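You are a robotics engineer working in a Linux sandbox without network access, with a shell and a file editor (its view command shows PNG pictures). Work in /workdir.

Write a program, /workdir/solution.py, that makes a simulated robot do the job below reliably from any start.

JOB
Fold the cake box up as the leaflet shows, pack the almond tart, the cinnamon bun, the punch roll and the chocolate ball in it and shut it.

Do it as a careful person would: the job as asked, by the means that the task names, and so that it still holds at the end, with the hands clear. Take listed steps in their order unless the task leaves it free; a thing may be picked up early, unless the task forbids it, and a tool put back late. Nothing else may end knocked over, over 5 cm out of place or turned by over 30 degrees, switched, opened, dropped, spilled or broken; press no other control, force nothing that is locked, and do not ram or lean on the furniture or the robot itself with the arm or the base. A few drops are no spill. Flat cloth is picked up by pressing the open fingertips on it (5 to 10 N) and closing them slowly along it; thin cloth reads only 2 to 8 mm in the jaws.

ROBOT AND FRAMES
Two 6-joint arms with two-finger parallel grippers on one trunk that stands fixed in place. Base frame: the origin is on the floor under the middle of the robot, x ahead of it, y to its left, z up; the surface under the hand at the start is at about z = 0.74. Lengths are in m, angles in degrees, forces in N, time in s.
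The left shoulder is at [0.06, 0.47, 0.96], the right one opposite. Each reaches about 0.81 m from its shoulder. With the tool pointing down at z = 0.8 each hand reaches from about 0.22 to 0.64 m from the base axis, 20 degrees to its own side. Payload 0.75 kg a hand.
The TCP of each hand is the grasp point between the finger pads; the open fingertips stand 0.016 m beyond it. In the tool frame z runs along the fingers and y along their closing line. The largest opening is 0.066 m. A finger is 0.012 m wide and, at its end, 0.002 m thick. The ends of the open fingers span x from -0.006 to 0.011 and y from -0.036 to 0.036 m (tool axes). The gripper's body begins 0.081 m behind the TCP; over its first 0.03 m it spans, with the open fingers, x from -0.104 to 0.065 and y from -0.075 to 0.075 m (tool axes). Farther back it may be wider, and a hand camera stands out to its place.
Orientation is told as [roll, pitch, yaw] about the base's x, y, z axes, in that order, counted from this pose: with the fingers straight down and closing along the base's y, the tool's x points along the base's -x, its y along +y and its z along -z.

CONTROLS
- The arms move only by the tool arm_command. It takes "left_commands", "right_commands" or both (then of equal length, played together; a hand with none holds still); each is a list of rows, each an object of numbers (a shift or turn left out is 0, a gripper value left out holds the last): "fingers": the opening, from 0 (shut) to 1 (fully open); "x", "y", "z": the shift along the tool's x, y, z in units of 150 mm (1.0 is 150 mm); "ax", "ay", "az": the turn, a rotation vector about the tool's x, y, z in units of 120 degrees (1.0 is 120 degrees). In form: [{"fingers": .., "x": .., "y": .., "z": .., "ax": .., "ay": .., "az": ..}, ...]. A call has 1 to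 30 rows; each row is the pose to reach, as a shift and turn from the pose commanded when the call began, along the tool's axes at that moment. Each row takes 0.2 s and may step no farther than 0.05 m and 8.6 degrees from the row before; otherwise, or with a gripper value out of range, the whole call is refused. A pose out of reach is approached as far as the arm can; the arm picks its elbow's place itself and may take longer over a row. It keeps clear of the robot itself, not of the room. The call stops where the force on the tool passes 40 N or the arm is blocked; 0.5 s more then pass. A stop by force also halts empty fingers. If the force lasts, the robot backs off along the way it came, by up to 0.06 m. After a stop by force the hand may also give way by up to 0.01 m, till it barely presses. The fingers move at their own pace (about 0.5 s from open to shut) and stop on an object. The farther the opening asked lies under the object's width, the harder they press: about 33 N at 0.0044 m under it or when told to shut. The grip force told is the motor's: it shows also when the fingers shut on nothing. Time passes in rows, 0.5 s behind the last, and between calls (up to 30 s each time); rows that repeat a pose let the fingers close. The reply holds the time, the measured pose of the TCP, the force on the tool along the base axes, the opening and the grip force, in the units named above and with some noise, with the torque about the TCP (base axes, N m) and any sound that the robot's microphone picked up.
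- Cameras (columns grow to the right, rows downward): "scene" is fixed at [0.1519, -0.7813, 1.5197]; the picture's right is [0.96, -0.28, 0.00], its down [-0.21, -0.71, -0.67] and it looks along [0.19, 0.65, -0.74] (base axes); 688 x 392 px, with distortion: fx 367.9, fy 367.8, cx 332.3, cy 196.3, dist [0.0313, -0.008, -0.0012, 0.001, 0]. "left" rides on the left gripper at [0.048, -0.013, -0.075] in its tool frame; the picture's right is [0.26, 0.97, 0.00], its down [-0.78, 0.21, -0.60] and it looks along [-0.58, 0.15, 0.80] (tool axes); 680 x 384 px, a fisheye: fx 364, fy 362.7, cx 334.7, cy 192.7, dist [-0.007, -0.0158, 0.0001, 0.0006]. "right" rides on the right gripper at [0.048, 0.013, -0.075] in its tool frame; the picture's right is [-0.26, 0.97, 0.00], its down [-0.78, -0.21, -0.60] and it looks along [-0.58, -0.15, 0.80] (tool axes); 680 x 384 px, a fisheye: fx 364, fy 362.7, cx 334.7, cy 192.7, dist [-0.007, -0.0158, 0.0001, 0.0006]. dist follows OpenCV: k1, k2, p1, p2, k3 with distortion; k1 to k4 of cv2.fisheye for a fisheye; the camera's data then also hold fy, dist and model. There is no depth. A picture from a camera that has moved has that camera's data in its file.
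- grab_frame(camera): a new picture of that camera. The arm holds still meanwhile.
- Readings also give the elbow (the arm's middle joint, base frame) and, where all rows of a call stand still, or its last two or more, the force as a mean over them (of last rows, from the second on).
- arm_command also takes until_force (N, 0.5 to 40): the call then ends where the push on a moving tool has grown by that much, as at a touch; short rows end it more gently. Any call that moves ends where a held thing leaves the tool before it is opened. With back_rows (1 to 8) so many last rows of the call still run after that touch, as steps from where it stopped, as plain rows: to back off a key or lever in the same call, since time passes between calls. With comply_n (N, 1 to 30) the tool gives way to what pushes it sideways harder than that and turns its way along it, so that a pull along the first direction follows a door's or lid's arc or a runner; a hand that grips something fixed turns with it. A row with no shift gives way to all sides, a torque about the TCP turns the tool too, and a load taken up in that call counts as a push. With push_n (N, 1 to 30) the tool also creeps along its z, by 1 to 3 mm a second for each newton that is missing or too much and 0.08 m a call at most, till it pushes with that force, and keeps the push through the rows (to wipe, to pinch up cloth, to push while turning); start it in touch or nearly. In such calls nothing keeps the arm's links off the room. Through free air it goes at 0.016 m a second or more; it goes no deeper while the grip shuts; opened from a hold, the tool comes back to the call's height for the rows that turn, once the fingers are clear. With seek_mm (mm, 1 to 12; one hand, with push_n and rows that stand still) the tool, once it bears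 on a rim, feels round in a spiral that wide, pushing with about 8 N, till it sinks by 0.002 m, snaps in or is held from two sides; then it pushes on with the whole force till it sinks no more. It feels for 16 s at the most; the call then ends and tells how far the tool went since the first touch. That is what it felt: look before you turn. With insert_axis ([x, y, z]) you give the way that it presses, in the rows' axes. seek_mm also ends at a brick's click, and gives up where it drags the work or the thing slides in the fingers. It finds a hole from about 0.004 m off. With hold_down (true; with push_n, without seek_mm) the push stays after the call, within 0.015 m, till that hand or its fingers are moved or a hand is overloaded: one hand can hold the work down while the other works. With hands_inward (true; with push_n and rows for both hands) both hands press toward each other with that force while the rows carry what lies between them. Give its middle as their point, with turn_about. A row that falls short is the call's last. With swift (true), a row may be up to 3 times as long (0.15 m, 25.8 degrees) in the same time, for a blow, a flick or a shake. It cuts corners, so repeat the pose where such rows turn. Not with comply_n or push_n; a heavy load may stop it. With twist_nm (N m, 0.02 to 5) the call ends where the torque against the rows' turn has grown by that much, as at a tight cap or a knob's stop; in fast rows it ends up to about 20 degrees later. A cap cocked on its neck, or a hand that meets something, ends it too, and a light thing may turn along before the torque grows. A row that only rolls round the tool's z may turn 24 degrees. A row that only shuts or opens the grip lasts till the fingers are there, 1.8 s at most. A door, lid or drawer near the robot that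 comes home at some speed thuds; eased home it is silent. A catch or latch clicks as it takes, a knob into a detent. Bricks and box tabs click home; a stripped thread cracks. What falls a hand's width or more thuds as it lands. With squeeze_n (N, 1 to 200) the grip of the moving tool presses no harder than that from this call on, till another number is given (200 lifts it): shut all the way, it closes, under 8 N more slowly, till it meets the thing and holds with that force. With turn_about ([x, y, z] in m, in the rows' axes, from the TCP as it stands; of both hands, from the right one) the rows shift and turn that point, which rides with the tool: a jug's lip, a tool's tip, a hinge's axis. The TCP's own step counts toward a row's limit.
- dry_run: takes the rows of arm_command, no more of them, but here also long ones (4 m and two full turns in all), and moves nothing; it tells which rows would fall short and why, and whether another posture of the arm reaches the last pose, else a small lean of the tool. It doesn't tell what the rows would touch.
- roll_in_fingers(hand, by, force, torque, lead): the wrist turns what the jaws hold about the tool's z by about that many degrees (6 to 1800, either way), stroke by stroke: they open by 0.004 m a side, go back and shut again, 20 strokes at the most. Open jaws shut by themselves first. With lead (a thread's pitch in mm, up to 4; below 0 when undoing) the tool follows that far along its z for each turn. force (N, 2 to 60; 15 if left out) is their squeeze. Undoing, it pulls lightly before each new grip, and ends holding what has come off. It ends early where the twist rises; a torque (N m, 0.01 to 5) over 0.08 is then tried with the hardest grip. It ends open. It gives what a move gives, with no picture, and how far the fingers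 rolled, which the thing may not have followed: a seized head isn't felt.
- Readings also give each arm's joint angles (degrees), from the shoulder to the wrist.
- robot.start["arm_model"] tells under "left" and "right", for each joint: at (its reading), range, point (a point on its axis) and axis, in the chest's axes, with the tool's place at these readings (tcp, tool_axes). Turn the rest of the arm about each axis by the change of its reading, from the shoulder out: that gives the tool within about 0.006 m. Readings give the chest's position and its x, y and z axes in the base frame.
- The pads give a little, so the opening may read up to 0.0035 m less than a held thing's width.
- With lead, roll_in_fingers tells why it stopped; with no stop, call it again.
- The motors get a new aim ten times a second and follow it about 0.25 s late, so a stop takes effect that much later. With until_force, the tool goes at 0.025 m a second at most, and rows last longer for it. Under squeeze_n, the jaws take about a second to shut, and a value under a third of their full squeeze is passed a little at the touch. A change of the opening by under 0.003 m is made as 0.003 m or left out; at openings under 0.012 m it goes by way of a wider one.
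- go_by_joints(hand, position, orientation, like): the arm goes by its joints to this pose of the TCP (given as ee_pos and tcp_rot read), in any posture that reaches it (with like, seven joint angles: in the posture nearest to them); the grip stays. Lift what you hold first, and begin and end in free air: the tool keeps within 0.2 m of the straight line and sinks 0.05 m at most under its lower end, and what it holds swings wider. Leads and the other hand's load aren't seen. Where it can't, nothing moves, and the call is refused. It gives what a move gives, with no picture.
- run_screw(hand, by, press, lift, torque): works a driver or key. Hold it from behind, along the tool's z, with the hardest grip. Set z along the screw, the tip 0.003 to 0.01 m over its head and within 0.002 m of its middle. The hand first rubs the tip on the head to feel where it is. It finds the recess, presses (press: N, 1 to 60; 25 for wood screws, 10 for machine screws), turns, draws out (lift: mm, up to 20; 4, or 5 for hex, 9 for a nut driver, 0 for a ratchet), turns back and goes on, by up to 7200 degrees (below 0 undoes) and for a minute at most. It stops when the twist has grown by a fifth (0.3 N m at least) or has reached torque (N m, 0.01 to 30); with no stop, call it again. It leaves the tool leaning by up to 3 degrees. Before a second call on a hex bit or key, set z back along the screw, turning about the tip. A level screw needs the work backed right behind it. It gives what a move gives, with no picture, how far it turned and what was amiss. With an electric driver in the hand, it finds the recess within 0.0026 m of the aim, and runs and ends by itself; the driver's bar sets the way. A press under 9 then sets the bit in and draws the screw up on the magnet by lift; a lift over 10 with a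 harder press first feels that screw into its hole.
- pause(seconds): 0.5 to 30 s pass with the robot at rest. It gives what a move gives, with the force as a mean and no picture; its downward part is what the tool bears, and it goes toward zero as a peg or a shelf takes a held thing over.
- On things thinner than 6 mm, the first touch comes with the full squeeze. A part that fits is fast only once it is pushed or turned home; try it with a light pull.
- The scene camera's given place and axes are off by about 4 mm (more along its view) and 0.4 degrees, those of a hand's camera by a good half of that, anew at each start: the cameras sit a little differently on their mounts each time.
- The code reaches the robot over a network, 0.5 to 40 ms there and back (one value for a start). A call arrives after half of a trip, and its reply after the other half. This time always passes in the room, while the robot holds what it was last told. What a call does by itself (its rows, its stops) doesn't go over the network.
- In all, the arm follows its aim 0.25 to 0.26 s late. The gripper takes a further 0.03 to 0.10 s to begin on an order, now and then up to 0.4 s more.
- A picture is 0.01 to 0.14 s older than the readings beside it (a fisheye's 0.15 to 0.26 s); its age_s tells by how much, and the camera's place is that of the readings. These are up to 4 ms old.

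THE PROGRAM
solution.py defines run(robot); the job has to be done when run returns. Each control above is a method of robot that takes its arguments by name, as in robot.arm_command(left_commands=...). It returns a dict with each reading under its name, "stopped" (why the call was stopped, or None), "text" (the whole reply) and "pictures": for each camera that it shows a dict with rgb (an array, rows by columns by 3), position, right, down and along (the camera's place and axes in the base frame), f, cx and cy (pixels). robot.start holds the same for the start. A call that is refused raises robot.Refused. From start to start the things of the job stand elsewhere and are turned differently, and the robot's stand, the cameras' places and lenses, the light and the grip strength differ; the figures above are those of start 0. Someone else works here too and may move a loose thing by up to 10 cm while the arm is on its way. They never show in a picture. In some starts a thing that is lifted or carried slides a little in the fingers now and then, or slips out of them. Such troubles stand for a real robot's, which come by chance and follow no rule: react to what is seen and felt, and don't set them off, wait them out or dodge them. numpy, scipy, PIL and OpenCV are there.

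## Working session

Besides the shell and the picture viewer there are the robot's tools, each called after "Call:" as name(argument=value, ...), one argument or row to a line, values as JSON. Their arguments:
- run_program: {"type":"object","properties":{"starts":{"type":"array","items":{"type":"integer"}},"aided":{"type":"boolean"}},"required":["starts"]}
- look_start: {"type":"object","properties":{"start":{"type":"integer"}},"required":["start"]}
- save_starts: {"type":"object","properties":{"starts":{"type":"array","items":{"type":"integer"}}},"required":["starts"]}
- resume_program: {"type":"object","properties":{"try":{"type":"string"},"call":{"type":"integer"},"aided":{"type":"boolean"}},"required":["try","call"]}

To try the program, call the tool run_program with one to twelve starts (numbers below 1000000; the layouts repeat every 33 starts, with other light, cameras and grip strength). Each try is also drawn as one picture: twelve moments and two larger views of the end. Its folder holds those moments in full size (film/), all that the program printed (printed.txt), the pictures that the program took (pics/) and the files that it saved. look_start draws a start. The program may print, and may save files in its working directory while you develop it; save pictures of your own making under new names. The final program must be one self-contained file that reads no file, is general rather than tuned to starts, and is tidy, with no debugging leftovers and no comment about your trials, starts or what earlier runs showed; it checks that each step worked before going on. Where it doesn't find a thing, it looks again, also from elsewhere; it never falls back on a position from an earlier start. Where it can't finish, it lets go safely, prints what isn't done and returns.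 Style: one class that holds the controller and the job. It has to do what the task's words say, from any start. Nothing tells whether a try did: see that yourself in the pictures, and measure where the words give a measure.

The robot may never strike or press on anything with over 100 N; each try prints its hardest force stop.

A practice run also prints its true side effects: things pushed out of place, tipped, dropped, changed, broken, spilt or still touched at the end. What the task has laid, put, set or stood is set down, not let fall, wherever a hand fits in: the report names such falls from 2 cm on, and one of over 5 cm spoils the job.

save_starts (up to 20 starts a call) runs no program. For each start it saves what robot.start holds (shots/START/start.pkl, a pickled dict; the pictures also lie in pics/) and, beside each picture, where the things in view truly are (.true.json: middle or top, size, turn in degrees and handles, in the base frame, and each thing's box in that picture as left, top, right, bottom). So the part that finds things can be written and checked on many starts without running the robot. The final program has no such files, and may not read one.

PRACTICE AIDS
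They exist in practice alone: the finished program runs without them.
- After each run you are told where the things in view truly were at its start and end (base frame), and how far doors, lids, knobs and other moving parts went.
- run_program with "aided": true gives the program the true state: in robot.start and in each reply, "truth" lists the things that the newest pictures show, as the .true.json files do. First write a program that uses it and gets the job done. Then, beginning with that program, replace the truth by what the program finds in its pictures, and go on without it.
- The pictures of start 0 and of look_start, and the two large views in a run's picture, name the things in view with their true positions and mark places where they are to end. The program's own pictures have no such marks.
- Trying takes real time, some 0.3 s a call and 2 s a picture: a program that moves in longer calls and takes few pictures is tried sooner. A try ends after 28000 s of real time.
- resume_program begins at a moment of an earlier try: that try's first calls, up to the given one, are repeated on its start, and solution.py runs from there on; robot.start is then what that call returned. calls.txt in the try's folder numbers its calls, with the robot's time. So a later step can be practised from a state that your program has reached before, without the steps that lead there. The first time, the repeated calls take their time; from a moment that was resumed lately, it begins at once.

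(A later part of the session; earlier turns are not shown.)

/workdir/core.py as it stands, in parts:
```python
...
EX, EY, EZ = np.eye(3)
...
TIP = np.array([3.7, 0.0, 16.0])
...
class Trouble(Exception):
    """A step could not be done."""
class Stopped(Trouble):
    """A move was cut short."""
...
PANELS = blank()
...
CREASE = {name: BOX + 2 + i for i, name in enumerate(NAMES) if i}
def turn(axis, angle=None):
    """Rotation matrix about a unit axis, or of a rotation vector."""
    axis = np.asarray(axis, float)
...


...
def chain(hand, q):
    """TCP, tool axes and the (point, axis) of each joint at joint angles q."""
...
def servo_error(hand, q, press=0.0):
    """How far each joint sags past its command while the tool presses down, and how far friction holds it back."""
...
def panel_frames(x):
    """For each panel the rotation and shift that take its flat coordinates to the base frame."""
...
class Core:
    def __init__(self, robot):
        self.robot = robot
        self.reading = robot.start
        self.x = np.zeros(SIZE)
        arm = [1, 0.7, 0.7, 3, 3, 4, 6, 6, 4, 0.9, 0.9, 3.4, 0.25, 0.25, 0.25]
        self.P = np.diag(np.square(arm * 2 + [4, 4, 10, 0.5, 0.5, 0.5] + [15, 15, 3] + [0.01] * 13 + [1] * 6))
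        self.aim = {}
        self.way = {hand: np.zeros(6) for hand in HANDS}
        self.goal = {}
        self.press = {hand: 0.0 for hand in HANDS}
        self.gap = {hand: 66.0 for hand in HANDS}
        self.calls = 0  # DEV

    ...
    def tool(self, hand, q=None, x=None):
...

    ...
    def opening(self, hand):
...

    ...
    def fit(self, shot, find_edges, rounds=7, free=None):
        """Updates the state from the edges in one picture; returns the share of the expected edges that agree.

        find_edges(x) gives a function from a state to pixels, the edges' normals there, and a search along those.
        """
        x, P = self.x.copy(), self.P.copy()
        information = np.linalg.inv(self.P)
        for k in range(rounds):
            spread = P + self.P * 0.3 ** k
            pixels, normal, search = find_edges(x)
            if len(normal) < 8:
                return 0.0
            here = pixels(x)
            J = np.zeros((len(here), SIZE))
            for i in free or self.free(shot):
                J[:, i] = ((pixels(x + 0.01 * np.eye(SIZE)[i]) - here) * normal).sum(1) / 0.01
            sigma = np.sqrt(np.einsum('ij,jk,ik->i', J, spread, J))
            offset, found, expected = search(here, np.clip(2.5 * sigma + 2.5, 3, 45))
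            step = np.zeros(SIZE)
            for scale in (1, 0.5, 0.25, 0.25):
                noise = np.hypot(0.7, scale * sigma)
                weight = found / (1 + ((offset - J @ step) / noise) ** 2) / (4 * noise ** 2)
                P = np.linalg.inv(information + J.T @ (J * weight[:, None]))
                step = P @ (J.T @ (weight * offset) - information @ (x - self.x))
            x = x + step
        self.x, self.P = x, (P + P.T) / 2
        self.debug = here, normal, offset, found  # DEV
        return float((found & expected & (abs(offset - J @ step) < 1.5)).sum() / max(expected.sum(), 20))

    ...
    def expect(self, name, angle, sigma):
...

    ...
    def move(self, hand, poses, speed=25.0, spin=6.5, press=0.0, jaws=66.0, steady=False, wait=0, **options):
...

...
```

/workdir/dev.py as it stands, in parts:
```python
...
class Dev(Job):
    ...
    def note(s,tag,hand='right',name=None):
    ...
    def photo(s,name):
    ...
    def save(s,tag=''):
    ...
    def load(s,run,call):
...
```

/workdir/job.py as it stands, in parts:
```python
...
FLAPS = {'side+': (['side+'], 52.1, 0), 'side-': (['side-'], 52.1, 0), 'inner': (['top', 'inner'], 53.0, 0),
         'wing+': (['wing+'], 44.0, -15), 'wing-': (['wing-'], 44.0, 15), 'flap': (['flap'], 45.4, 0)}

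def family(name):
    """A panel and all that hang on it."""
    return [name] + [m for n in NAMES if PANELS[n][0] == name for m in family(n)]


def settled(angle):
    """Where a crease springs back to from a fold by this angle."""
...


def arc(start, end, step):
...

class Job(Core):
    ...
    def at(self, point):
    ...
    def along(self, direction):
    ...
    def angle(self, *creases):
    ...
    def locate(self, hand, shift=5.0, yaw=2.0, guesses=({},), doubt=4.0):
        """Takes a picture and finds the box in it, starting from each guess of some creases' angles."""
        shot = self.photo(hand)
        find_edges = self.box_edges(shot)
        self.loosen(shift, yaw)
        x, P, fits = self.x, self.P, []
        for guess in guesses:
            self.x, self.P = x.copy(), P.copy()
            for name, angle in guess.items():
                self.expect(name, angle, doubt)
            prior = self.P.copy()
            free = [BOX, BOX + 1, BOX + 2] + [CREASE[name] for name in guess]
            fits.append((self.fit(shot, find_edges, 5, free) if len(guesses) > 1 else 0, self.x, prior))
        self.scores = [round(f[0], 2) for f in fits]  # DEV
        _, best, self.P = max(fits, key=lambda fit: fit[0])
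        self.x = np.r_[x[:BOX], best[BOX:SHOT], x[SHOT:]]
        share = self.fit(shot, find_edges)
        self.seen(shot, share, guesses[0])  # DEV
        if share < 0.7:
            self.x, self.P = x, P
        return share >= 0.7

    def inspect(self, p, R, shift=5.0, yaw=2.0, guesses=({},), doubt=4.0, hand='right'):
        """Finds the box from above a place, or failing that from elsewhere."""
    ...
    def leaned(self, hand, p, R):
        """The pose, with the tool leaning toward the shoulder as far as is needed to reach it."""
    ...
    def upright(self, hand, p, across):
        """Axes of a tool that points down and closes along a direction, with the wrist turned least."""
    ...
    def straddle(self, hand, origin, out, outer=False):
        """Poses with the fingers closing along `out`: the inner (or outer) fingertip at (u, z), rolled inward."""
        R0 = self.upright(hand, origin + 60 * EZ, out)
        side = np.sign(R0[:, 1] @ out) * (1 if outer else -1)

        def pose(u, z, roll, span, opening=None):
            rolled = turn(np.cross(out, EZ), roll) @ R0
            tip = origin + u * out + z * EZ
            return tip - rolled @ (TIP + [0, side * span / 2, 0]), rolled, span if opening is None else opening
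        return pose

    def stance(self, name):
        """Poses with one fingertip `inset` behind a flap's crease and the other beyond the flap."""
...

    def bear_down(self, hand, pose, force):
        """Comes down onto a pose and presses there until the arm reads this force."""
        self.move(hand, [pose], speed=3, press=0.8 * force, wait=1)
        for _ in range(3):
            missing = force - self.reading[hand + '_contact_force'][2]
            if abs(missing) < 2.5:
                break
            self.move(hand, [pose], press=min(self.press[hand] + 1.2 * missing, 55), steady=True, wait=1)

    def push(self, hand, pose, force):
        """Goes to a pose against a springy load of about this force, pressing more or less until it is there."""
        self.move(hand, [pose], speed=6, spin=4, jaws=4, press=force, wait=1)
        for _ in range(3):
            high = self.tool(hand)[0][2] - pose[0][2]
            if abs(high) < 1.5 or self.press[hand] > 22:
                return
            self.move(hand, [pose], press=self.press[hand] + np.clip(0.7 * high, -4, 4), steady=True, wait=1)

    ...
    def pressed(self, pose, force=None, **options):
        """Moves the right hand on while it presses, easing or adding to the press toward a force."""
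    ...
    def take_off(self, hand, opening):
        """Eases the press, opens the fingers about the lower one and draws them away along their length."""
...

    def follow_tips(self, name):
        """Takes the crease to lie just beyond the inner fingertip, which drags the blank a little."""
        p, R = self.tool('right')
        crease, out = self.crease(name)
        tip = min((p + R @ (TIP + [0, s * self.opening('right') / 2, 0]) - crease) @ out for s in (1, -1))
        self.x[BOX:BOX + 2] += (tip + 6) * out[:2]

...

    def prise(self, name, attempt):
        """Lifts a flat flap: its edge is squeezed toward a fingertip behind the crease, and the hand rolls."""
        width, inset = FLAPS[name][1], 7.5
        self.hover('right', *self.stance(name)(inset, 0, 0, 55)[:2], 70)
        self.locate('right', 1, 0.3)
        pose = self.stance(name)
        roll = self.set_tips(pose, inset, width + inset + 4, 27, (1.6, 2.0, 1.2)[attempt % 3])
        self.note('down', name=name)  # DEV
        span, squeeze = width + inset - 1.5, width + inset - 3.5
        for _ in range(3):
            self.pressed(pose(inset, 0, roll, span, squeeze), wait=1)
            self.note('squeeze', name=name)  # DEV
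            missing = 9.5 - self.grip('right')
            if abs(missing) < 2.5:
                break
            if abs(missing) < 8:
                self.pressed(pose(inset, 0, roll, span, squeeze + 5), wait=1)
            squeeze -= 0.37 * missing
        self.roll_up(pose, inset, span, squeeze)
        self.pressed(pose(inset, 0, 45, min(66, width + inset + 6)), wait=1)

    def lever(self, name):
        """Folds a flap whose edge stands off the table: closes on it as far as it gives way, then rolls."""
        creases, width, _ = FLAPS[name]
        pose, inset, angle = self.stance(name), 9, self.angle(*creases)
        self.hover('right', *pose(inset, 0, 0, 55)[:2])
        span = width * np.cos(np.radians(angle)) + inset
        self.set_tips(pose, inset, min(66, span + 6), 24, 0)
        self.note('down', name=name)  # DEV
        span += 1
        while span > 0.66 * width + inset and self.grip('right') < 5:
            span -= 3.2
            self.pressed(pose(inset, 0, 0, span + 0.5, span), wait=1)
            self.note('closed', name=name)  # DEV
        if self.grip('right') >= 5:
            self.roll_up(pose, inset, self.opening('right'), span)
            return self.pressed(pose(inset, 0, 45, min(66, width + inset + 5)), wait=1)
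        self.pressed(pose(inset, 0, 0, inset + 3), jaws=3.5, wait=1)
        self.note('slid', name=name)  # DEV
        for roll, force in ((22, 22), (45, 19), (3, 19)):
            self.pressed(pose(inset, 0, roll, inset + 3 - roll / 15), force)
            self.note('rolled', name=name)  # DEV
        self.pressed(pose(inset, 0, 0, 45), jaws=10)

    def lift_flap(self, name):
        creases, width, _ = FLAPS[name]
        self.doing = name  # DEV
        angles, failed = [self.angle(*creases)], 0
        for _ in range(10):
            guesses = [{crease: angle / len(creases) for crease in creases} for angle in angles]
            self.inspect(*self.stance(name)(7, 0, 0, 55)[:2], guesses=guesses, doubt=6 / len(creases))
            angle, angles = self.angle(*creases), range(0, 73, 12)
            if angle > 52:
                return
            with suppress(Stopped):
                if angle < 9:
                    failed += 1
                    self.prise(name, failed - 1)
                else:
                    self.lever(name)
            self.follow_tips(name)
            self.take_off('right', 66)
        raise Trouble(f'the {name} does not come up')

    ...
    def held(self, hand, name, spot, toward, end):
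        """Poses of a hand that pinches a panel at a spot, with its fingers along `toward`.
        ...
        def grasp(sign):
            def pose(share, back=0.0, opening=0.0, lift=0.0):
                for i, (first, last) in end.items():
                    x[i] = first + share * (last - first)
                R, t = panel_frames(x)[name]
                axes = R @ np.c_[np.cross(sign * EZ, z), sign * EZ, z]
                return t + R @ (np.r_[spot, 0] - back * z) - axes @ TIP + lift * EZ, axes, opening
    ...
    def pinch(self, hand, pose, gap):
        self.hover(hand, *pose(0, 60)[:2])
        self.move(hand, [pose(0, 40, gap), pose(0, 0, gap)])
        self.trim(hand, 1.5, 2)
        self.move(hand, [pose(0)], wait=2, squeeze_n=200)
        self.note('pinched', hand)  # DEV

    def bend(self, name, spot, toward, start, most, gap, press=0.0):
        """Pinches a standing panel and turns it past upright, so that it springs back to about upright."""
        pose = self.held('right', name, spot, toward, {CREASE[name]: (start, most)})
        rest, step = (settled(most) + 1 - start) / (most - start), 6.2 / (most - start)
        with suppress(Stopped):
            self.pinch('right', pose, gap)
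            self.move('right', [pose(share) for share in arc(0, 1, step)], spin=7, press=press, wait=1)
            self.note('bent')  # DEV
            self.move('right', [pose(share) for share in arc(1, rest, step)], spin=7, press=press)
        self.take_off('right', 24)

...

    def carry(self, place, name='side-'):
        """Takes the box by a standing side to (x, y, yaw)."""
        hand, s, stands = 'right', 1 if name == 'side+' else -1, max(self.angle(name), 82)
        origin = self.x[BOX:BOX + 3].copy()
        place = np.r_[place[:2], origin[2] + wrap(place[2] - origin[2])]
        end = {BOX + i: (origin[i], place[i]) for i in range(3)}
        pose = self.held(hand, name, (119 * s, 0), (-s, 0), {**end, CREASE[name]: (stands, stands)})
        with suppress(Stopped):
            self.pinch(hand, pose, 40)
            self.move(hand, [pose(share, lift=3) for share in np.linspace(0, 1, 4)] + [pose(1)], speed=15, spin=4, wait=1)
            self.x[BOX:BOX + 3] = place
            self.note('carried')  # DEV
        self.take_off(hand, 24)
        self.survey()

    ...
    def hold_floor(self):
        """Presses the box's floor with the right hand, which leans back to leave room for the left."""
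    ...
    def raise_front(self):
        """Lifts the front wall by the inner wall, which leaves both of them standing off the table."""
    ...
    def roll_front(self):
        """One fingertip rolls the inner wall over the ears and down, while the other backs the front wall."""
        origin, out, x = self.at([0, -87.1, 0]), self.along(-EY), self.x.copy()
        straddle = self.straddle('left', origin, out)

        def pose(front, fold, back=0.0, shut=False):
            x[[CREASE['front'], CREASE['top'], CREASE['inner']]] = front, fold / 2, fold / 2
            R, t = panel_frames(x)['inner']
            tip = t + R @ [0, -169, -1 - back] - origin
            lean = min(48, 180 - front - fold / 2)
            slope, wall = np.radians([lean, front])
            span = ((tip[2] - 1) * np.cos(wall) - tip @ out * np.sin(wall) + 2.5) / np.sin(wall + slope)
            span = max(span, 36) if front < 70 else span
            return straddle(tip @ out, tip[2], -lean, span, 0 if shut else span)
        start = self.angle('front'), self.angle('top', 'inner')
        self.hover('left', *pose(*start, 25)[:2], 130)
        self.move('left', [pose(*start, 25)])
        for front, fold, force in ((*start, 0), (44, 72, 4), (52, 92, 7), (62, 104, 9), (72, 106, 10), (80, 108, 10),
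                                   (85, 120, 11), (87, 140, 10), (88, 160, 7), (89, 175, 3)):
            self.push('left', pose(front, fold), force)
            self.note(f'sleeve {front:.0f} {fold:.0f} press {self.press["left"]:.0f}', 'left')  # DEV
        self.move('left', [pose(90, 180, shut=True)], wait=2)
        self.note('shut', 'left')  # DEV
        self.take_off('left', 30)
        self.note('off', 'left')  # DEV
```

```bash
cd /workdir && python3 - <<'EOF'
s=open('job.py').read()
def rep(a,b,new):
    global s
    i=s.index(a);j=s.index(b,i) if b else len(s);s=s[:i]+new+s[j:]
rep("            def pose(share, back=0.0, opening=0.0, lift=0.0):","            return pose\n\n        def twist",'''            def pose(share, back=0.0, opening=0.0, lift=0.0, lag=0.0):
                for i, (first, last) in end.items():
                    x[i] = first + share * (last - first)
                R, t = panel_frames(x)[name]
                # With lag the hand turns back about the outer fingertip, and opens to leave the edge room.
                axes = R @ turn([*PANELS[name][2], 0], -lag) @ np.c_[np.cross(sign * EZ, z), sign * EZ, z]
                gap = lag and 5 + DEPTH * np.sin(np.radians(lag))
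                tip = t + R @ (np.r_[spot, -1 if lag else 0] - back * z) + lift * EZ
                return tip - axes @ (TIP - [0, sign * gap / 2, 0]), axes, opening + gap
''')
rep("    def bend(","    def carry(",'''    def bend(self, name, spot, toward, start, most, gap, deepest=None, press=0.0):
        """Pinches a standing panel and turns it past upright, so that it springs back to about upright.

        Where the table stops the hand, the outer fingertip alone presses the panel on to `deepest`.
        """
        turned = self.held('right', name, spot, toward, {CREASE[name]: (start, most)})

        def pose(angle, **options):
            return turned((angle - start) / (most - start), **options)
        with suppress(Stopped):
            self.pinch('right', turned, gap)
            self.move('right', [pose(angle) for angle in arc(start, most, 6.2)], spin=7, press=press)
            self.note('bent')  # DEV
            if deepest:
                self.move('right', [pose(most + 4, lag=12)], press=12, jaws=3)
                self.note('slack')  # DEV
                self.push('right', pose(deepest, lag=deepest - most + 24), 19, 0.8)
                self.note(f'flat {self.press["right"]:.0f}')  # DEV
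                self.move('right', [pose(most + 4, lag=12)], speed=6, spin=5, press=10, jaws=3)
                self.move('right', [pose(most - 3)], press=press, wait=1)
                self.note('again')  # DEV
            self.move('right', [pose(angle) for angle in arc(most - 3, settled(deepest or most), 6.2)], spin=7, press=press)
        self.take_off('right', 24)

    def fold_wall(self, name, deepest=165):
        """Folds a side, a wing or the lid's flap up from flat."""
        _, point, axis, _ = PANELS[name]
        out = np.array([-axis[1], axis[0]])
        spot = point + FLAPS[name][2] * np.array(axis) + (FLAPS[name][1] - DEPTH) * out
        self.lift_flap(name)
        self.bend(name, spot, -out, 79, 145, 40, deepest, 3)
        self.inspect(*self.stance(name)(7, 0, 0, 55)[:2], guesses=[{name: settled(deepest)}], doubt=6)

    def fold_ear(self, name):
        """Turns an ear or heel of a standing side inward."""
        side, (x, y) = PANELS[name][:2]
        spot, stood = np.sign([x, y]) * [119.5, 120], self.angle(side)
        self.x[CREASE[side]] = 89
        self.bend(name, spot, (-np.sign(x), 0), self.angle(name), 160, 36, press=7)
        self.expect(side, stood, 4)
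        p = self.at(np.sign([x, y, 0]) * [60, 85, 0])
        self.inspect(p, self.upright('right', p + 100 * EZ, self.along(EX)), 10, 5, [{name: 80}], 8)

''')
s=s.replace("def push(self, hand, pose, force):","def push(self, hand, pose, force, tolerance=1.5):").replace("if abs(high) < 1.5 or self.press[hand] > 22:","if abs(high) < tolerance or self.press[hand] > force + 12:")
s=s.replace("np.clip(0.7 * high, -4, 4)","np.clip(high / self.softness(hand), -5, 5)")
s=s.replace('''    def bear_down(''','''    def softness(self, hand):
        """How far a newton lifts the tool."""
        q = self.goal[hand]
        return chain(hand, q + servo_error(hand, q, 1)[0] - servo_error(hand, q)[0])[0][2] - chain(hand, q)[0][2]

    def bear_down(''')
s=s.replace('''

def family(''','''DEPTH = 15.0  # of a pinch over a panel's edge


def family(''',1)
open('job.py','w').write(s)
EOF
sed -n 1,14p job.py
cat > solution.py <<'EOF'
import sys;sys.path.insert(0,'/workdir')
from dev import *
def run(robot):
    s=Dev(robot);s.load(35,45)
    s.fold_wall('side-');s.save()
    s.carry(np.array([390,-200,180.]));s.save()
    s.fold_wall('side+');s.save()
    s.carry(np.array([360,-200,180.]));s.save()
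    s.fold_ear('ear+');s.fold_ear('ear-');s.save()
    s.lift_flap('inner');s.save()
    s.carry(np.array([335,-135,180.]));s.save()
    s.hold_floor();s.note('hold');s.save()
    s.raise_front();s.save()
    s.expect('front',38,3);s.expect('top',21,3);s.expect('inner',21,3)
    s.roll_front();s.photo('scene');s.photo('left');s.save()
EOF
```

```text
from contextlib import suppress
from core import *

# For each flap that is lifted off the table: the creases it turns by, its width, and where along it to work.
FLAPS = {'side+': (['side+'], 52.1, 0), 'side-': (['side-'], 52.1, 0), 'inner': (['top', 'inner'], 53.0, 0),
         'wing+': (['wing+'], 44.0, -15), 'wing-': (['wing-'], 44.0, 15), 'flap': (['flap'], 45.4, 0)}
DEPTH = 15.0  # of a pinch over a panel's edge


def family(name):
    """A panel and all that hang on it."""
    return [name] + [m for n in NAMES if PANELS[n][0] == name for m in family(n)]
```

Call:
resume_program(
  try="035_start28",
  call=45,
  aided=true,
)

```text
start 28: the program ran to its end; ended at 526 s after 387 calls; force stops 0; side effects: cake box is still touched; picture: runs/042_start28/film.png
truly, at the start (base frame, m): cake box middle [0.349, -0.249, 0.741], turned 167.0 degrees; almond tart middle [0.412, 0.036, 0.752], turned 81.0 degrees; cake box inside top [0.349, -0.25, 0.742], turned 167.0 degrees; cinnamon bun middle [0.583, 0.078, 0.753], turned -101.0 degrees; punch roll middle [0.266, 0.167, 0.752], turned 53.0 degrees; chocolate ball middle [0.298, 0.084, 0.756], turned -142.0 degrees; cake box right side middle [0.242, -0.225, 0.741], turned to -0.0 degrees (shut 90.0, open 0.0); cake box front wall middle [0.374, -0.138, 0.741], turned to -0.0 degrees (shut 90.0, open 0.0); cake box back wall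 middle [0.324, -0.359, 0.741], turned to -0.0 degrees (shut 90.0, open 0.0); cake box left side middle [0.456, -0.273, 0.741], turned to -0.0 degrees (shut 90.0, open 0.0); cake box right front ear middle [0.267, -0.113, 0.741], turned to -0.0 degrees (shut 90.0, open 0.0); cake box inner wall middle [0.386, -0.083, 0.741], turned to -0.0 degrees (shut 90.0, open 0.0); cake box wall top middle [0.38, -0.111, 0.741], turned to -0.0 degrees (shut 90.0, open 0.0); cake box right back ear middle [0.218, -0.334, 0.741], turned to 0.0 degrees (shut 90.0, open 0.0); cake box left front ear middle [0.481, -0.162, 0.741], turned to -0.0 degrees (shut 90.0, open 0.0); cake box left back ear middle [0.431, -0.382, 0.741], turned to 0.0 degrees (shut 90.0, open 0.0)
truly, at the end (base frame, m): cake box middle [0.337, -0.134, 0.741], turned 180.0 degrees; almond tart middle [0.413, 0.042, 0.752], turned 79.0 degrees; cake box inside top [0.337, -0.135, 0.742], turned 180.0 degrees; cinnamon bun middle [0.583, 0.078, 0.753], turned -101.0 degrees; punch roll middle [0.266, 0.167, 0.752], turned 53.0 degrees; chocolate ball middle [0.298, 0.084, 0.756], turned -142.0 degrees; cake box back wall middle [0.336, -0.247, 0.741], turned to 0.0 degrees (shut 90.0, open 0.0); cake box inner wall middle [0.338, -0.027, 0.806], turned to 70.7 degrees (shut 90.0, open 0.0); cake box left side middle [0.42, -0.134, 0.767], turned to 90.4 degrees (shut 90.0, open 0.0); cake box right side middle [0.251, -0.133, 0.767], turned to 85.2 degrees (shut 90.0, open 0.0); cake box wall top middle [0.338, -0.012, 0.783], turned to 6.5 degrees (shut 90.0, open 0.0); cake box left back ear middle [0.429, -0.245, 0.767], turned to -19.7 degrees (shut 90.0, open 0.0); cake box front wall middle [0.338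, -0.03, 0.761], turned to 50.7 degrees (shut 90.0, open 0.0); cake box right back ear middle [0.234, -0.24, 0.765], turned to -36.4 degrees (shut 90.0, open 0.0); cake box left front ear middle [0.392, -0.048, 0.767], turned to 88.2 degrees (shut 90.0, open 0.0); cake box right front ear middle [0.236, -0.024, 0.765], turned to -33.0 degrees (shut 90.0, open 0.0)
truly, parts that move: cake box right side turns from 90 (shut) to 0 (open) degrees: -0 at the start, -0 to 161.9 on the way, 85.2 at the end; cake box front wall turns from 90 (shut) to 0 (open) degrees: -0 at the start, -8.3 to 90 on the way, 50.7 at the end; cake box back wall turns from 90 (shut) to 0 (open) degrees: -0 at the start, -1.1 to 0.3 on the way, 0 at the end; cake box left side turns from 90 (shut) to 0 (open) degrees: -0 at the start, -0 to 156.8 on the way, 90.4 at the end; cake box right front ear turns from 90 (shut) to 0 (open) degrees: -0 at the start, -53.8 to 1.2 on the way, -33 at the end; cake box inner wall turns from 90 (shut) to 0 (open) degrees: -0 at the start, -2.1 to 126.9 on the way, 70.7 at the end; cake box wall top turns from 90 (shut) to 0 (open) degrees: -0 at the start, -17.9 to 77.9 on the way, 6.5 at the end; cake box right back ear turns from 90 (shut) to 0 (open) degrees: 0 at the start, -54.4 to 0.3 on the way, -36.4 at the end
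-0.  -124.3   34. ] [  -0.  -100.2   60.5] op 35.9 g 0.1 F [ 3. -6.  1.] | box [ 336.6 -133.2  179.7] 0 {'front': 57, 'top': 56, 'inner': 36, 'side+': 86, 'side-': 82, 'ear+': -32, 'ear-': 83, 'heel+': -36, 'heel-': -20}
[409] sleeve 62 104 press 4: tips [  -0.8 -111.2   29.7] [ -0.5 -86.8  56.4] op 36.2 g 0.3 F [ 3. -6.  2.] | box [ 336.6 -133.   179.8] 0 {'front': 66, 'top': 66, 'inner': 43, 'side+': 86, 'side-': 90, 'ear+': -32, 'ear-': 89, 'heel+': -36, 'heel-': -20}
[410] sleeve 72 106 press 10: tips [  -2.2 -102.7   28.3] [ -2.2 -78.1  55.3] op 36.5 g 1.3 F [ 3. -7.  7.] | box [ 336.6 -133.1  179.8] 0 {'front': 67, 'top': 68, 'inner': 45, 'side+': 86, 'side-': 90, 'ear+': -32, 'ear-': 89, 'heel+': -36, 'heel-': -20}
[411] sleeve 80 108 press 10: tips [ -2.5 -96.8  27.6] [ -2.4 -71.3  54. ] op 36.7 g 1.7 F [  5. -11.  10.] | box [ 336.6 -133.2  179.7] 0 {'front': 72, 'top': 66, 'inner': 46, 'side+': 86, 'side-': 92, 'ear+': -32, 'ear-': 109, 'heel+': -36, 'heel-': -20}
[415] sleeve 85 120 press 26: tips [ -2.7 -94.9  32.5] [ -2.8 -66.3  52.8] op 35.1 g 8.9 F [  5. -10.  24.] | box [ 336.8 -133.4  179.5] 0 {'front': 78, 'top': 58, 'inner': 54, 'side+': 86, 'side-': 92, 'ear+': -32, 'ear-': 110, 'heel+': -36, 'heel-': -20}
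[419] sleeve 87 140 press 25: tips [ -3.3 -91.9  39.8] [ -3.5 -65.   51.7] op 29.4 g 17.3 F [-1. -3. 28.] | box [ 336.9 -133.5  179.4] 0 {'front': 84, 'inner': 110, 'side+': 86, 'side-': 92, 'ear+': -32, 'ear-': 110, 'heel+': -36, 'heel-': -20}
[423] sleeve 88 160 press 22: tips [ -3.1 -90.1  45.2] [ -3.3 -64.2  51.5] op 26.7 g 29.4 F [-3.  2. 26.] | box [ 337.2 -133.8  179.5] 0 {'front': 88, 'top': -18, 'inner': 127, 'side+': 86, 'side-': 92, 'ear+': -32, 'ear-': 110, 'heel+': -36, 'heel-': -20}
[427] sleeve 89 175 press 18: tips [ -3.1 -88.9  48.5] [ -3.4 -63.2  51.1] op 25.9 g 27.6 F [ 4. -8. 20.] | box [ 337.2 -133.8  179.5] 0 {'front': 89, 'top': -12, 'inner': 122, 'side+': 86, 'side-': 92, 'ear+': -32, 'ear-': 110, 'heel+': -36, 'heel-': -20}
[428] shut: tips [ -3.4 -88.6  49.5] [ -3.6 -62.4  50.7] op 26.2 g 28.5 F [ 3. -9. 12.] | box [ 337.2 -133.7  179.5] 0 {'front': 90, 'top': -7, 'inner': 118, 'side+': 86, 'side-': 92, 'ear+': -32, 'ear-': 109, 'heel+': -36, 'heel-': -20}
[429] off: tips [ -4.5 -90.9 126.3] [ -4.5 -61.  130.7] op 30.2 g 0.1 F [-8. 14. -0.] | box [ 337.2 -133.7  179.5] 0 {'front': 51, 'top': 6, 'inner': 71, 'side+': 85, 'side-': 90, 'ear+': -33, 'ear-': 88, 'heel+': -36, 'heel-': -20}
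checkpoint  432 t 526.2
```

```bash
cd /workdir && cat runs/042_start28/printed.txt | cut -c1-250 | grep -v -e rolled -e closed | head -80
```

```text
[48] see right 0.99 box [ 387.8 -202.6  166.7] err [0.8 0.1 0.2] {'side-': (-2, 0)} 
[51] see right 0.99 box [ 387.6 -202.7  166.7] err [ 0.5 -0.   0.3] {} 
[58] side- down: in (-8.5, 2.7) out (57.4, 1.0) op 65.9 g 0.0 F -4,26 | 0.1
[59] side- squeeze: in (-8.2, 2.3) out (51.7, 0.7) op 59.9 g 11.3 F 1,28 | 0.3
[68] see right 0.98 box [ 391.9 -202.5  166.6] err [ 1.1 -0.3  0.4] {'side-': (1, 4)} [0.99, 0.99, 0.85, 0.86, 0.86, 0.58, 0.59]
[71] see right 0.92 box [ 391.6 -202.3  166.6] err [ 0.8 -0.1  0.4] {} 
[81] side- down: in (-8.9, 2.5) out (56.2, 0.4) op 65.1 g 0.0 F -6,27 | 4.5
[82] side- squeeze: in (-7.1, 2.4) out (52.0, 0.5) op 59.1 g 8.4 F 4,28 | 4.5
[85] STOP stopped in row 4 (right hand): the held thing left the tool; the commanded pose is now the measured one: tips [-84.1   1.1   4.7] [-119.1    1.4   38.9] op 48.9 g 2.2 F [-0.  1.  2.] | box [ 390.  -202.   166.2] 0 {'side-': 50}
[90] see right 0.95 box [ 388.2 -201.3  166.4] err [-0.4  0.2 -0.1] {'side-': (20, 22)} [0.81, 0.93, 0.92, 0.94, 0.93, 0.9, 0.6]
[98] side- down: in (-11.8, 2.5) out (53.8, 2.1) op 65.6 g 0.0 F -1,22 | 22.0
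[108] see right 0.96 box [ 387.5 -202.   166.6] err [0.1 0.4 0.1] {'side-': (36, 36)} [0.87, 0.96, 0.96, 0.95, 0.93, 0.91, 0.61]
[117] side- down: in (-7.1, 2.7) out (49.5, 2.6) op 56.7 g 0.0 F -1,24 | 35.8
[121] side- slid: in (-6.9, 2.4) out (6.3, 2.4) op 13.2 g 2.6 F 4,25 | 78.8
[130] see right 0.84 box [ 373.8 -201.8  167.5] err [0.  0.2 0. ] {'side-': (65, 66)} [0.59, 0.6, 0.59, 0.59, 0.84, 0.85, 0.85]
[135] pinched: tips [-98.   -2.5  38.9] [-100.4   -2.5   38.4] op 2.4 g 28.9 F [-3. -1.  8.] | box [ 364.6 -201.   168.3] 0 {'side-': 69}
[136] bent: tips [-51.   -2.4  25. ] [-51.4  -2.4  25.7] op 0.8 g 28.8 F [-0. -2.  9.] | box [ 374.9 -199.9  166.1] 0 {'side-': 144, 'ear-': -3, 'heel-': -3}
[137] slack: tips [-47.1  -1.4  16. ] [-53.4  -1.6  22.7] op 9.2 g 3.5 F [1. 0. 5.] | box [ 374.9 -200.2  166.2] 0 {'side-': 146, 'ear-': -8, 'heel-': -8}
[141] flat 34: tips [-38.6  -1.7   8.6] [-50.8  -1.8  16. ] op 14.3 g 5.6 F [-0.  2. 17.] | box [ 374.9 -200.2  166.2] 0 {'side-': 157, 'ear-': -38, 'heel-': -38}
[143] again: tips [-56.   -1.3  22.3] [-56.4  -1.3  22.9] op 0.8 g 28.8 F [-2. -1.  4.] | box [ 372.  -202.4  166.6] 0 {'side-': 142, 'ear-': -20, 'heel-': -20}
[149] see right 0.86 box [ 371.5 -203.9  167.8] err [-0.1  0.8  0. ] {'side-': (88, 87), 'ear-': (0, -20), 'heel-': (0, -20)} 
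checkpoint  149 t 173.3
[154] pinched: tips [-84.3  -1.5  37.8] [-85.1  -1.5  37.8] op 0.8 g 28.9 F [-2. -1.  0.] | box [ 371.7 -204.   168.2] 0 {'side-': 88, 'ear-': -19, 'heel-': -20}
[155] carried: tips [-84.2  -1.4  37.2] [-85.   -1.4  37.2] op 0.8 g 28.7 F [4. 3. 5.] | box [ 389.4 -204.2  179.7] 0 {'side-': 88, 'ear-': -19, 'heel-': -20}
[160] see right 0.86 box [ 389.7 -203.4  179.6] err [ 0.3  0.8 -0.1] {'ear-': (0, -19), 'heel-': (0, -20)} 
checkpoint  160 t 186.3
[163] see right 0.92 box [ 389.4 -203.5  179.4] err [ 0.1  0.7 -0.3] {'side+': (-3, 0), 'ear-': (0, -19), 'heel-': (0, -20)} 
[166] see right 0.86 box [ 389.6 -203.8  179.4] err [ 0.2  0.4 -0.3] {'ear-': (0, -19), 'heel-': (0, -20)} 
[175] side+ down: in (-7.8, 2.8) out (57.0, 0.9) op 64.8 g 0.0 F 2,31 | 0.0
[176] side+ squeeze: in (-7.3, 2.9) out (51.6, 1.1) op 58.9 g 8.4 F 8,32 | 0.1
[185] see right 0.92 box [ 394.2 -201.3  179.7] err [ 0.8  0.6 -0. ] {'side+': (18, 19), 'ear-': (0, -19), 'heel-': (0, -20)} [0.79, 0.92, 0.92, 0.92, 0.66, 0.63, 0.76]
[194] side+ down: in (-9.3, 2.9) out (55.2, 3.0) op 64.5 g 0.0 F 3,25 | 19.4
[205] see right 0.94 box [ 407.7 -200.   178.9] err [1.9 0.1 0.1] {'side+': (30, 30), 'ear-': (0, -19), 'heel-': (0, -20)} [0.84, 0.84, 0.92, 0.92, 0.69, 0.62, 0.68]
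[213] side+ down: in (-12.6, 3.0) out (47.6, 2.8) op 60.2 g 0.1 F 1,22 | 29.6
[218] side+ slid: in (-11.4, 2.9) out (1.6, 3.0) op 13.0 g 1.8 F 5,24 | 83.4
[227] see right 0.95 box [ 416.6 -199.2  178.6] err [1.9 0.  0.4] {'side+': (67, 67), 'ear-': (0, -19), 'heel-': (0, -20)} [0.69, 0.69, 0.72, 0.72, 0.73, 0.94, 0.92]
[232] pinched: tips [91.7  1.2 39. ] [90.9  1.2 39.2] op 0.8 g 29.0 F [-3. -3. -1.] | box [ 418.3 -198.9  178.4] 0 {'side+': 78, 'side-': 87, 'ear-': -19, 'heel-': -20}
[233] bent: tips [53.7  1.5 24.6] [53.3  1.5 24. ] op 0.8 g 29.3 F [9. 5. 6.] | box [ 417.6 -196.   179.1] 0 {'side+': 143, 'side-': 87, 'ear+': -3, 'ear-': -19, 'heel+': -3, 'heel-': -20}
[234] slack: tips [54.2  1.6 22.1] [48.4  1.6 15.8] op 8.6 g 4.6 F [-6. -4.  7.] | box [ 417.9 -196.   179.2] 0 {'side+': 146, 'side-': 87, 'ear+': -7, 'ear-': -19, 'heel+': -7, 'heel-': -20}
[238] flat 34: tips [50.9  1.6 12.5] [38.1  1.7  5. ] op 14.9 g 6.5 F [ 5.  4. 22.] | box [ 418.2 -196.   179.3] 0 {'side+': 162, 'side-': 87, 'ear+': -54, 'ear-': -19, 'heel+': -54, 'heel-': -20}
[240] again: tips [57.2  1.7 23.5] [56.7  1.7 22.9] op 0.8 g 28.8 F [9. 6. 3.] | box [ 419.9 -196.   179.2] 0 {'side+': 142, 'side-': 87, 'ear+': -34, 'ear-': -19, 'heel+': -37, 'heel-': -20}
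[246] see right 0.83 box [ 417.  -198.5  178.1] err [0.8 0.5 0.1] {'side+': (88, 88), 'ear+': (0, -34), 'heel+': (0, -37), 'ear-': (0, -19), 'heel-': (0, -20)} 
checkpoint  246 t 288.1
[251] pinched: tips [-83.4  -0.7  34.5] [-84.2  -0.7  34.5] op 0.8 g 29.3 F [-1. -0.  2.] | box [ 415.3 -199.2  178.4] 0 {'side+': 88, 'side-': 89, 'ear+': -34, 'ear-': -19, 'heel-': -20}
[252] carried: tips [-83.3  -0.4  34.7] [-84.1  -0.4  34.7] op 0.8 g 28.8 F [2. 2. 3.] | box [ 357.4 -201.   179.4] 0 {'side+': 88, 'side-': 90, 'ear+': -34, 'ear-': -19, 'heel+': -37, 'heel-': -20}
[257] see right 0.77 box [ 356.8 -200.4  179.1] err [-0.5  0.7 -0.2] {'ear+': (0, -34), 'heel+': (0, -37), 'ear-': (0, -19), 'heel-': (0, -20)} 
checkpoint  257 t 300.8
[260] pinched: tips [  82.6 -121.7   36.4] [  82.6 -121.7   36.4] op 0.0 g 23.0 F [-0. -1.  3.] | box [ 356.7 -201.4  179.6] 0 {'side+': 84, 'side-': 90, 'ear+': -35, 'ear-': -19, 'heel+': -37, 'heel-': -20}
[261] bent: tips [ 72.7 -49.7  32.5] [ 72.7 -49.7  32.5] op 0.0 g 22.7 F [-4. -6. -4.] | box [ 356.7 -201.4  179.6] 0 {'side+': 84, 'side-': 90, 'ear+': -35, 'ear-': -19, 'heel+': -37, 'heel-': -20}
[267] see right 0.84 box [ 355.8 -200.8  179.3] err [-0.9  0.6 -0.3] {'side+': (89, 84), 'ear+': (86, -35), 'heel+': (0, -37), 'ear-': (0, -19), 'heel-': (0, -20)} 
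[272] pinched: tips [ -85.3 -121.7   36.3] [ -84.5 -121.7   36.3] op 0.8 g 28.5 F [3. 2. 2.] | box [ 357.2 -204.   180.6] 0 {'side+': 84, 'side-': 89, 'ear+': -35, 'heel+': -37, 'heel-': -20}
[273] bent: tips [-69.  -52.   36.6] [-69.8 -51.6  36.6] op 0.8 g 29.4 F [6. 4. 4.] | box [ 359.9 -204.9  182.1] 0 {'side+': 84, 'side-': 89, 'ear+': -33, 'ear-': 157, 'heel+': -37, 'heel-': -20}
[279] see right 0.90 box [ 360.3 -205.3  182.1] err [ 0.1 -0.1  0.3] {'side+': (89, 84), 'ear+': (86, -33), 'heel+': (0, -37), 'ear-': (85, 81), 'heel-': (0, -20)} 
checkpoint  279 t 341.4
[282] see right 0.91 box [ 359.4 -205.1  182. ] err [-0.8  0.1  0.2] {'top': (1, 0), 'inner': (1, 0), 'ear+': (87, -33), 'heel+': (0, -37), 'ear-': (85, 81), 'heel-': (0, -20)} 
[285] see right 0.98 box [ 359.4 -205.   181.8] err [-0.8  0.1 -0. ] {'ear+': (87, -33), 'heel+': (0, -37), 'ear-': (85, 81), 'heel-': (0, -20)} 
[292] inner down: in (-9.6, 2.2) out (56.0, 0.5) op 65.6 g 0.1 F -4,27 | -0.0 0.5 -0.0
[293] inner squeeze: in (-9.7, 2.5) out (52.1, 1.0) op 61.8 g 14.3 F 9,27 | -0.0 0.9 0.0
[295] inner squeeze: in (-9.4, 2.4) out (52.4, 1.0) op 61.8 g 9.5 F 2,27 | -0.0 1.0 -0.0
[304] see right 0.54 box [ 361.2 -219.7  181.4] err [-0.7 19.3  0.2] {'top': (25, 0), 'inner': (25, 12), 'ear+': (86, -33), 'heel+': (0, -37), 'ear-': (85, 76), 'heel-': (0, -20)} [0.34, 0.38, 0.36, 0.34, 0.5, 0.46, 0.43]
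[307] see right 0.99 box [ 361.7 -239.   181.4] err [-0.2 -0.   0.1] {'top': (5, 0), 'inner': (5, 12), 'ear+': (87, -33), 'heel+': (0, -37), 'ear-': (85, 76), 'heel-': (0, -20)} [0.94, 0.99, 0.82, 0.69, 0.62, 0.64, 0.54]
[315] inner down: in (-8.8, 2.4) out (57.1, 2.0) op 65.9 g 0.1 F -1,26 | -0.0 0.4 12.3
[326] see right 0.25 box [ 353.1 -238.8  186.2] err [ 2.1 -1.5 -4.5] {'top': (30, 0), 'inner': (30, 22), 'ear+': (87, -32), 'heel+': (0, -36), 'side-': (91, 88), 'ear-': (85, 71), 'heel-': (0, -20)} [0.12, 0.14, 0.09, 0.17, 0.13, 0.18, 0.15]
[329] see right 0.90 box [ 351.4 -237.1  191. ] err [0.4 0.2 0.3] {'top': (10, 0), 'inner': (10, 22), 'ear+': (87, -32), 'heel+': (0, -36), 'side-': (91, 88), 'ear-': (85, 71), 'heel-': (0, -20)} [0.81, 0.89, 0.9, 0.72, 0.59, 0.63, 0.68]
[337] inner down: in (-11.6, 2.5) out (54.3, 2.1) op 65.9 g 0.0 F 0,23 | -0.0 0.4 22.4
[347] see right 0.99 box [ 351.2 -237.5  191. ] err [ 0.4 -0.8  0.3] {'top': (13, 1), 'inner': (14, 29), 'ear+': (86, -32), 'heel+': (0, -36), 'ear-': (85, 71), 'heel-': (0, -20)} [0.79, 0.81, 0.99, 0.9, 0.62, 0.69, 0.68]
[355] inner down: in (-12.7, 2.3) out (49.1, 1.8) op 61.8 g 0.0 F -0,24 | -0.0 1.0 29.3
[361] inner slid: in (-12.4, 2.6) out (2.7, 2.5) op 15.1 g 8.8 F 2,25 | -0.1 13.9 76.0
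[370] see right 0.98 box [ 353.5 -253.   191.2] err [ 0.2 -0.3  0.3] {'top': (38, 38), 'inner': (39, 39), 'ear+': (86, -32), 'heel+': (0, -36), 'ear-': (85, 79), 'heel-': (0, -20)} [0.71, 0.69, 0.68, 0.68, 0.68, 0.75, 0.95]
checkpoint  370 t 450.5
[375] pinched: tips [-82.8   1.2  34.9] [-83.6   1.2  35. ] op 0.8 g 28.8 F [-7. -4. -0.] | box [ 353.  -253.6  191.3] 0 {'top': 38, 'inner': 39, 'side+': 86, 'side-': 90, 'ear+': -32, 'ear-': 79, 'heel+': -36, 'heel-': -20}
[376] carried: tips [-82.9   1.6  34.6] [-83.7   1.6  34.6] op 0.8 g 29.3 F [1. 2. 2.] | box [ 334.8 -134.2  179.9] 0 {'top': 38, 'inner': 39, 'side+': 86, 'side-': 91, 'ear+': -32, 'ear-': 79, 'heel+': -36, 'heel-': -20}
[381] see right 0.96 box [ 333.9 -133.4  179.4] err [-0.9  1.  -0.5] {'ear+': (86, -32), 'heel+': (0, -36), 'ear-': (85, 79), 'heel-': (0, -20)} 
checkpoint  381 t 465.2
[385] hold: tips [-32.5  21.    6.6] [33.4 21.   6. ] op 65.9 g 0.6 F [ 4.  5. 22.] | box [ 335.7 -133.9  179.6] 0 {'top': 38, 'inner': 39, 'side+': 86, 'side-': 91, 'ear+': -32, 'ear-': 79, 'heel+': -36, 'heel-': -20}
checkpoint  385 t 471.5
[390] pinched: tips [   1.3 -150.4   35. ] [   1.3 -149.6   35.2] op 0.8 g 29.2 F [ 1. -3.  0.] | box [ 336.4 -133.2  179.7] 0 {'top': 40, 'inner': 37, 'side+': 86, 'side-': 91, 'ear+': -32, 'ear-': 79, 'heel+': -36, 'heel-': -20}
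[391] raised: tips [  0.6 -97.8  87.9] [  0.6 -97.   87.9] op 0.8 g 29.2 F [  8. -16.  -0.] | box [ 336.4 -133.1  179.7] 0 {'front': 77, 'top': 18, 'inner': -2, 'side+': 86, 'side-': 83, 'ear+': -32, 'ear-': 88, 'heel+': -36, 'heel-': -20}
[393] off: tips [   2.2 -147.8  145.8] [   2.4 -117.9  148.6] op 30.0 g 0.1 F [-0.  1. -4.] | box [ 336.4 -133.3  179.7] 0 {'front': 35, 'top': 29, 'inner': 14, 'side+': 86, 'side-': 83, 'ear+': -32, 'ear-': 81, 'heel+': -36, 'heel-': -20}
checkpoint  393 t 483.7
```

```bash
cd /workdir && python3 - <<'EOF'
s=open('core.py').read()
s=s.replace('''        return float((found & expected & (abs(offset - J @ step) < 1.5)).sum() / max(expected.sum(), 20))''','''        agrees = found & (abs(offset - J @ step) < 1.5)
        self.merit = agrees.sum() + (agrees & expected).sum() - 2 * (expected & ~agrees).sum()
        return float((agrees & expected).sum() / max(expected.sum(), 20))''')
s=s.replace('''            if len(normal) < 8:
                return 0.0''','''            if len(normal) < 8:
                self.merit = -np.inf
                return 0.0''')
s=s.replace("        self.calls = 0  # DEV","        self.merit = 0\n        self.calls = 0  # DEV")
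open('core.py','w').write(s)
s=open('job.py').read()
def rep(a,b,new):
    global s
    i=s.index(a);j=s.index(b,i) if b else len(s);s=s[:i]+new+s[j:]
s=s.replace('''            fits.append((self.fit(shot, find_edges, 5, free) if len(guesses) > 1 else 0, self.x, prior))''','''            if len(guesses) > 1:
                self.fit(shot, find_edges, 5, free)
            fits.append((self.merit, self.x, prior))''')
s=s.replace("self.scores = [round(f[0], 2) for f in fits]","self.scores = [float(f[0]) for f in fits]")
s=s.replace('''        self.pressed(pose(inset, 0, 45, min(66, width + inset + 6)), wait=1)
''','''        self.roll_back(pose, inset)
''')
s=s.replace('''            return self.pressed(pose(inset, 0, 45, min(66, width + inset + 5)), wait=1)
''','''            return self.roll_back(pose, inset)
''')
s=s.replace('''    def prise(self''','''    def roll_back(self, pose, inset):
        self.pressed(pose(inset, 0, 45, 66), wait=1)
        self.pressed(pose(inset, 0, 12, 66), 10)

    def prise(self''')
s=s.replace('''            self.follow_tips(name)
            self.take_off('right', 66)
''','''            self.follow_tips(name)
            self.straighten('right')
''')
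s=s.replace('''    def follow_tips(''','''    def straighten(self, hand):
        """Opens the fingers and turns the hand upright, both about the lower fingertip, and then lifts it."""
        for _ in range(3):
            p, R = self.tool(hand)
            low = -np.clip(R[2, 1] / 0.15, -1, 1)
            tip = p + R @ (TIP + [0, low * self.opening(hand) / 2, 0]) + 4 * EZ
            upright = turn(0.8 * np.degrees(np.cross(R[:, 2], -EZ))) @ R
            poses = [(tip + rise * EZ - axes @ (TIP + [0, low * 33, 0]), axes, 66)
                     for rise, axes in ((0, R), (0, R), (3, upright), (60, upright))]
            with suppress(Stopped):
                return self.move(hand, poses[:3] + [(*self.leaned(hand, *poses[3][:2]), 66)])
        raise Trouble('a hand is stuck')

    def follow_tips(''')
s=s.replace('''        self.note('pinched', hand)  # DEV
''','''        self.note('pinched', hand)  # DEV
        if not 0.35 < self.opening(hand) < 9:
            raise Stopped('the fingers have not got the card')
''')
s=s.replace("self.push('right', pose(deepest, lag=deepest - most + 24), 19, 0.8)","self.push('right', pose(deepest, lag=deepest - most + 26), 25)")
rep("    def fold_wall(","    def carry(",'''    def fold_wall(self, name, deepest=160, least=82):
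        """Folds a side, a wing or the lid's flap up from flat."""
        _, point, axis, _ = PANELS[name]
        out = np.array([-axis[1], axis[0]])
        spot = point + FLAPS[name][2] * np.array(axis) + (FLAPS[name][1] - DEPTH) * out
        self.lift_flap(name)
        for attempt in range(4):
            self.bend(name, spot, -out, max(self.angle(name), 77), 145, 44, deepest + 3 * attempt, 3)
            guesses = [{name: angle, **dict.fromkeys(family(name)[1:], ears)} for angle, ears in ((87, -25), (72, 0))]
            self.inspect(*self.stance(name)(7, 0, 0, 55)[:2], guesses=guesses, doubt=8)
            if self.angle(name) > least:
                return
        raise Trouble(f'the {name} does not stay up')

    def fold_ear(self, name):
        """Turns an ear or heel of a standing side inward."""
        side, (x, y) = PANELS[name][:2]
        for _ in range(5):
            p = self.at(np.sign([x, y, 0]) * [60, 100, 0])
            guesses = [{name: angle} for angle in (-40, -15, 15, 50, 80)]
            self.inspect(p, self.upright('right', p + 100 * EZ, self.along(EY)), 8, 4, guesses, 10)
            if self.angle(name) > 62:
                return
            self.bend(name, np.sign([x, y]) * [119.5, 120], (-np.sign(x), 0), max(self.angle(name), -15), 162, 50, press=7)
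        raise Trouble(f'the {name} does not stay in')

''')
rep("        for front, fold, force in (","            self.push('left'",'''        for front, fold, force in ((*start, 0), (60, 60, 2), (80, 66, 3), (88, 76, 5), (89, 100, 9), (89, 125, 9),
                                   (89, 150, 7), (89, 172, 3)):
''')
open('job.py','w').write(s)
EOF
cat > solution.py <<'EOF'
import sys;sys.path.insert(0,'/workdir')
from dev import *
def run(robot):
    s=Dev(robot);s.load(42,257);s.merit=0
    for k in ('ear+','ear-','heel+','heel-'): s.expect(k,-25,12)
    s.fold_ear('ear+');s.fold_ear('ear-');s.save()
    s.lift_flap('inner');s.save()
    s.carry(np.array([335,-135,180.]));s.save()
    s.hold_floor();s.note('hold');s.save()
    s.raise_front();s.save()
    s.expect('front',36,3);s.expect('top',21,3);s.expect('inner',21,3)
    s.roll_front();s.photo('scene');s.photo('left');s.save()
EOF
```

```text
(no output)
```

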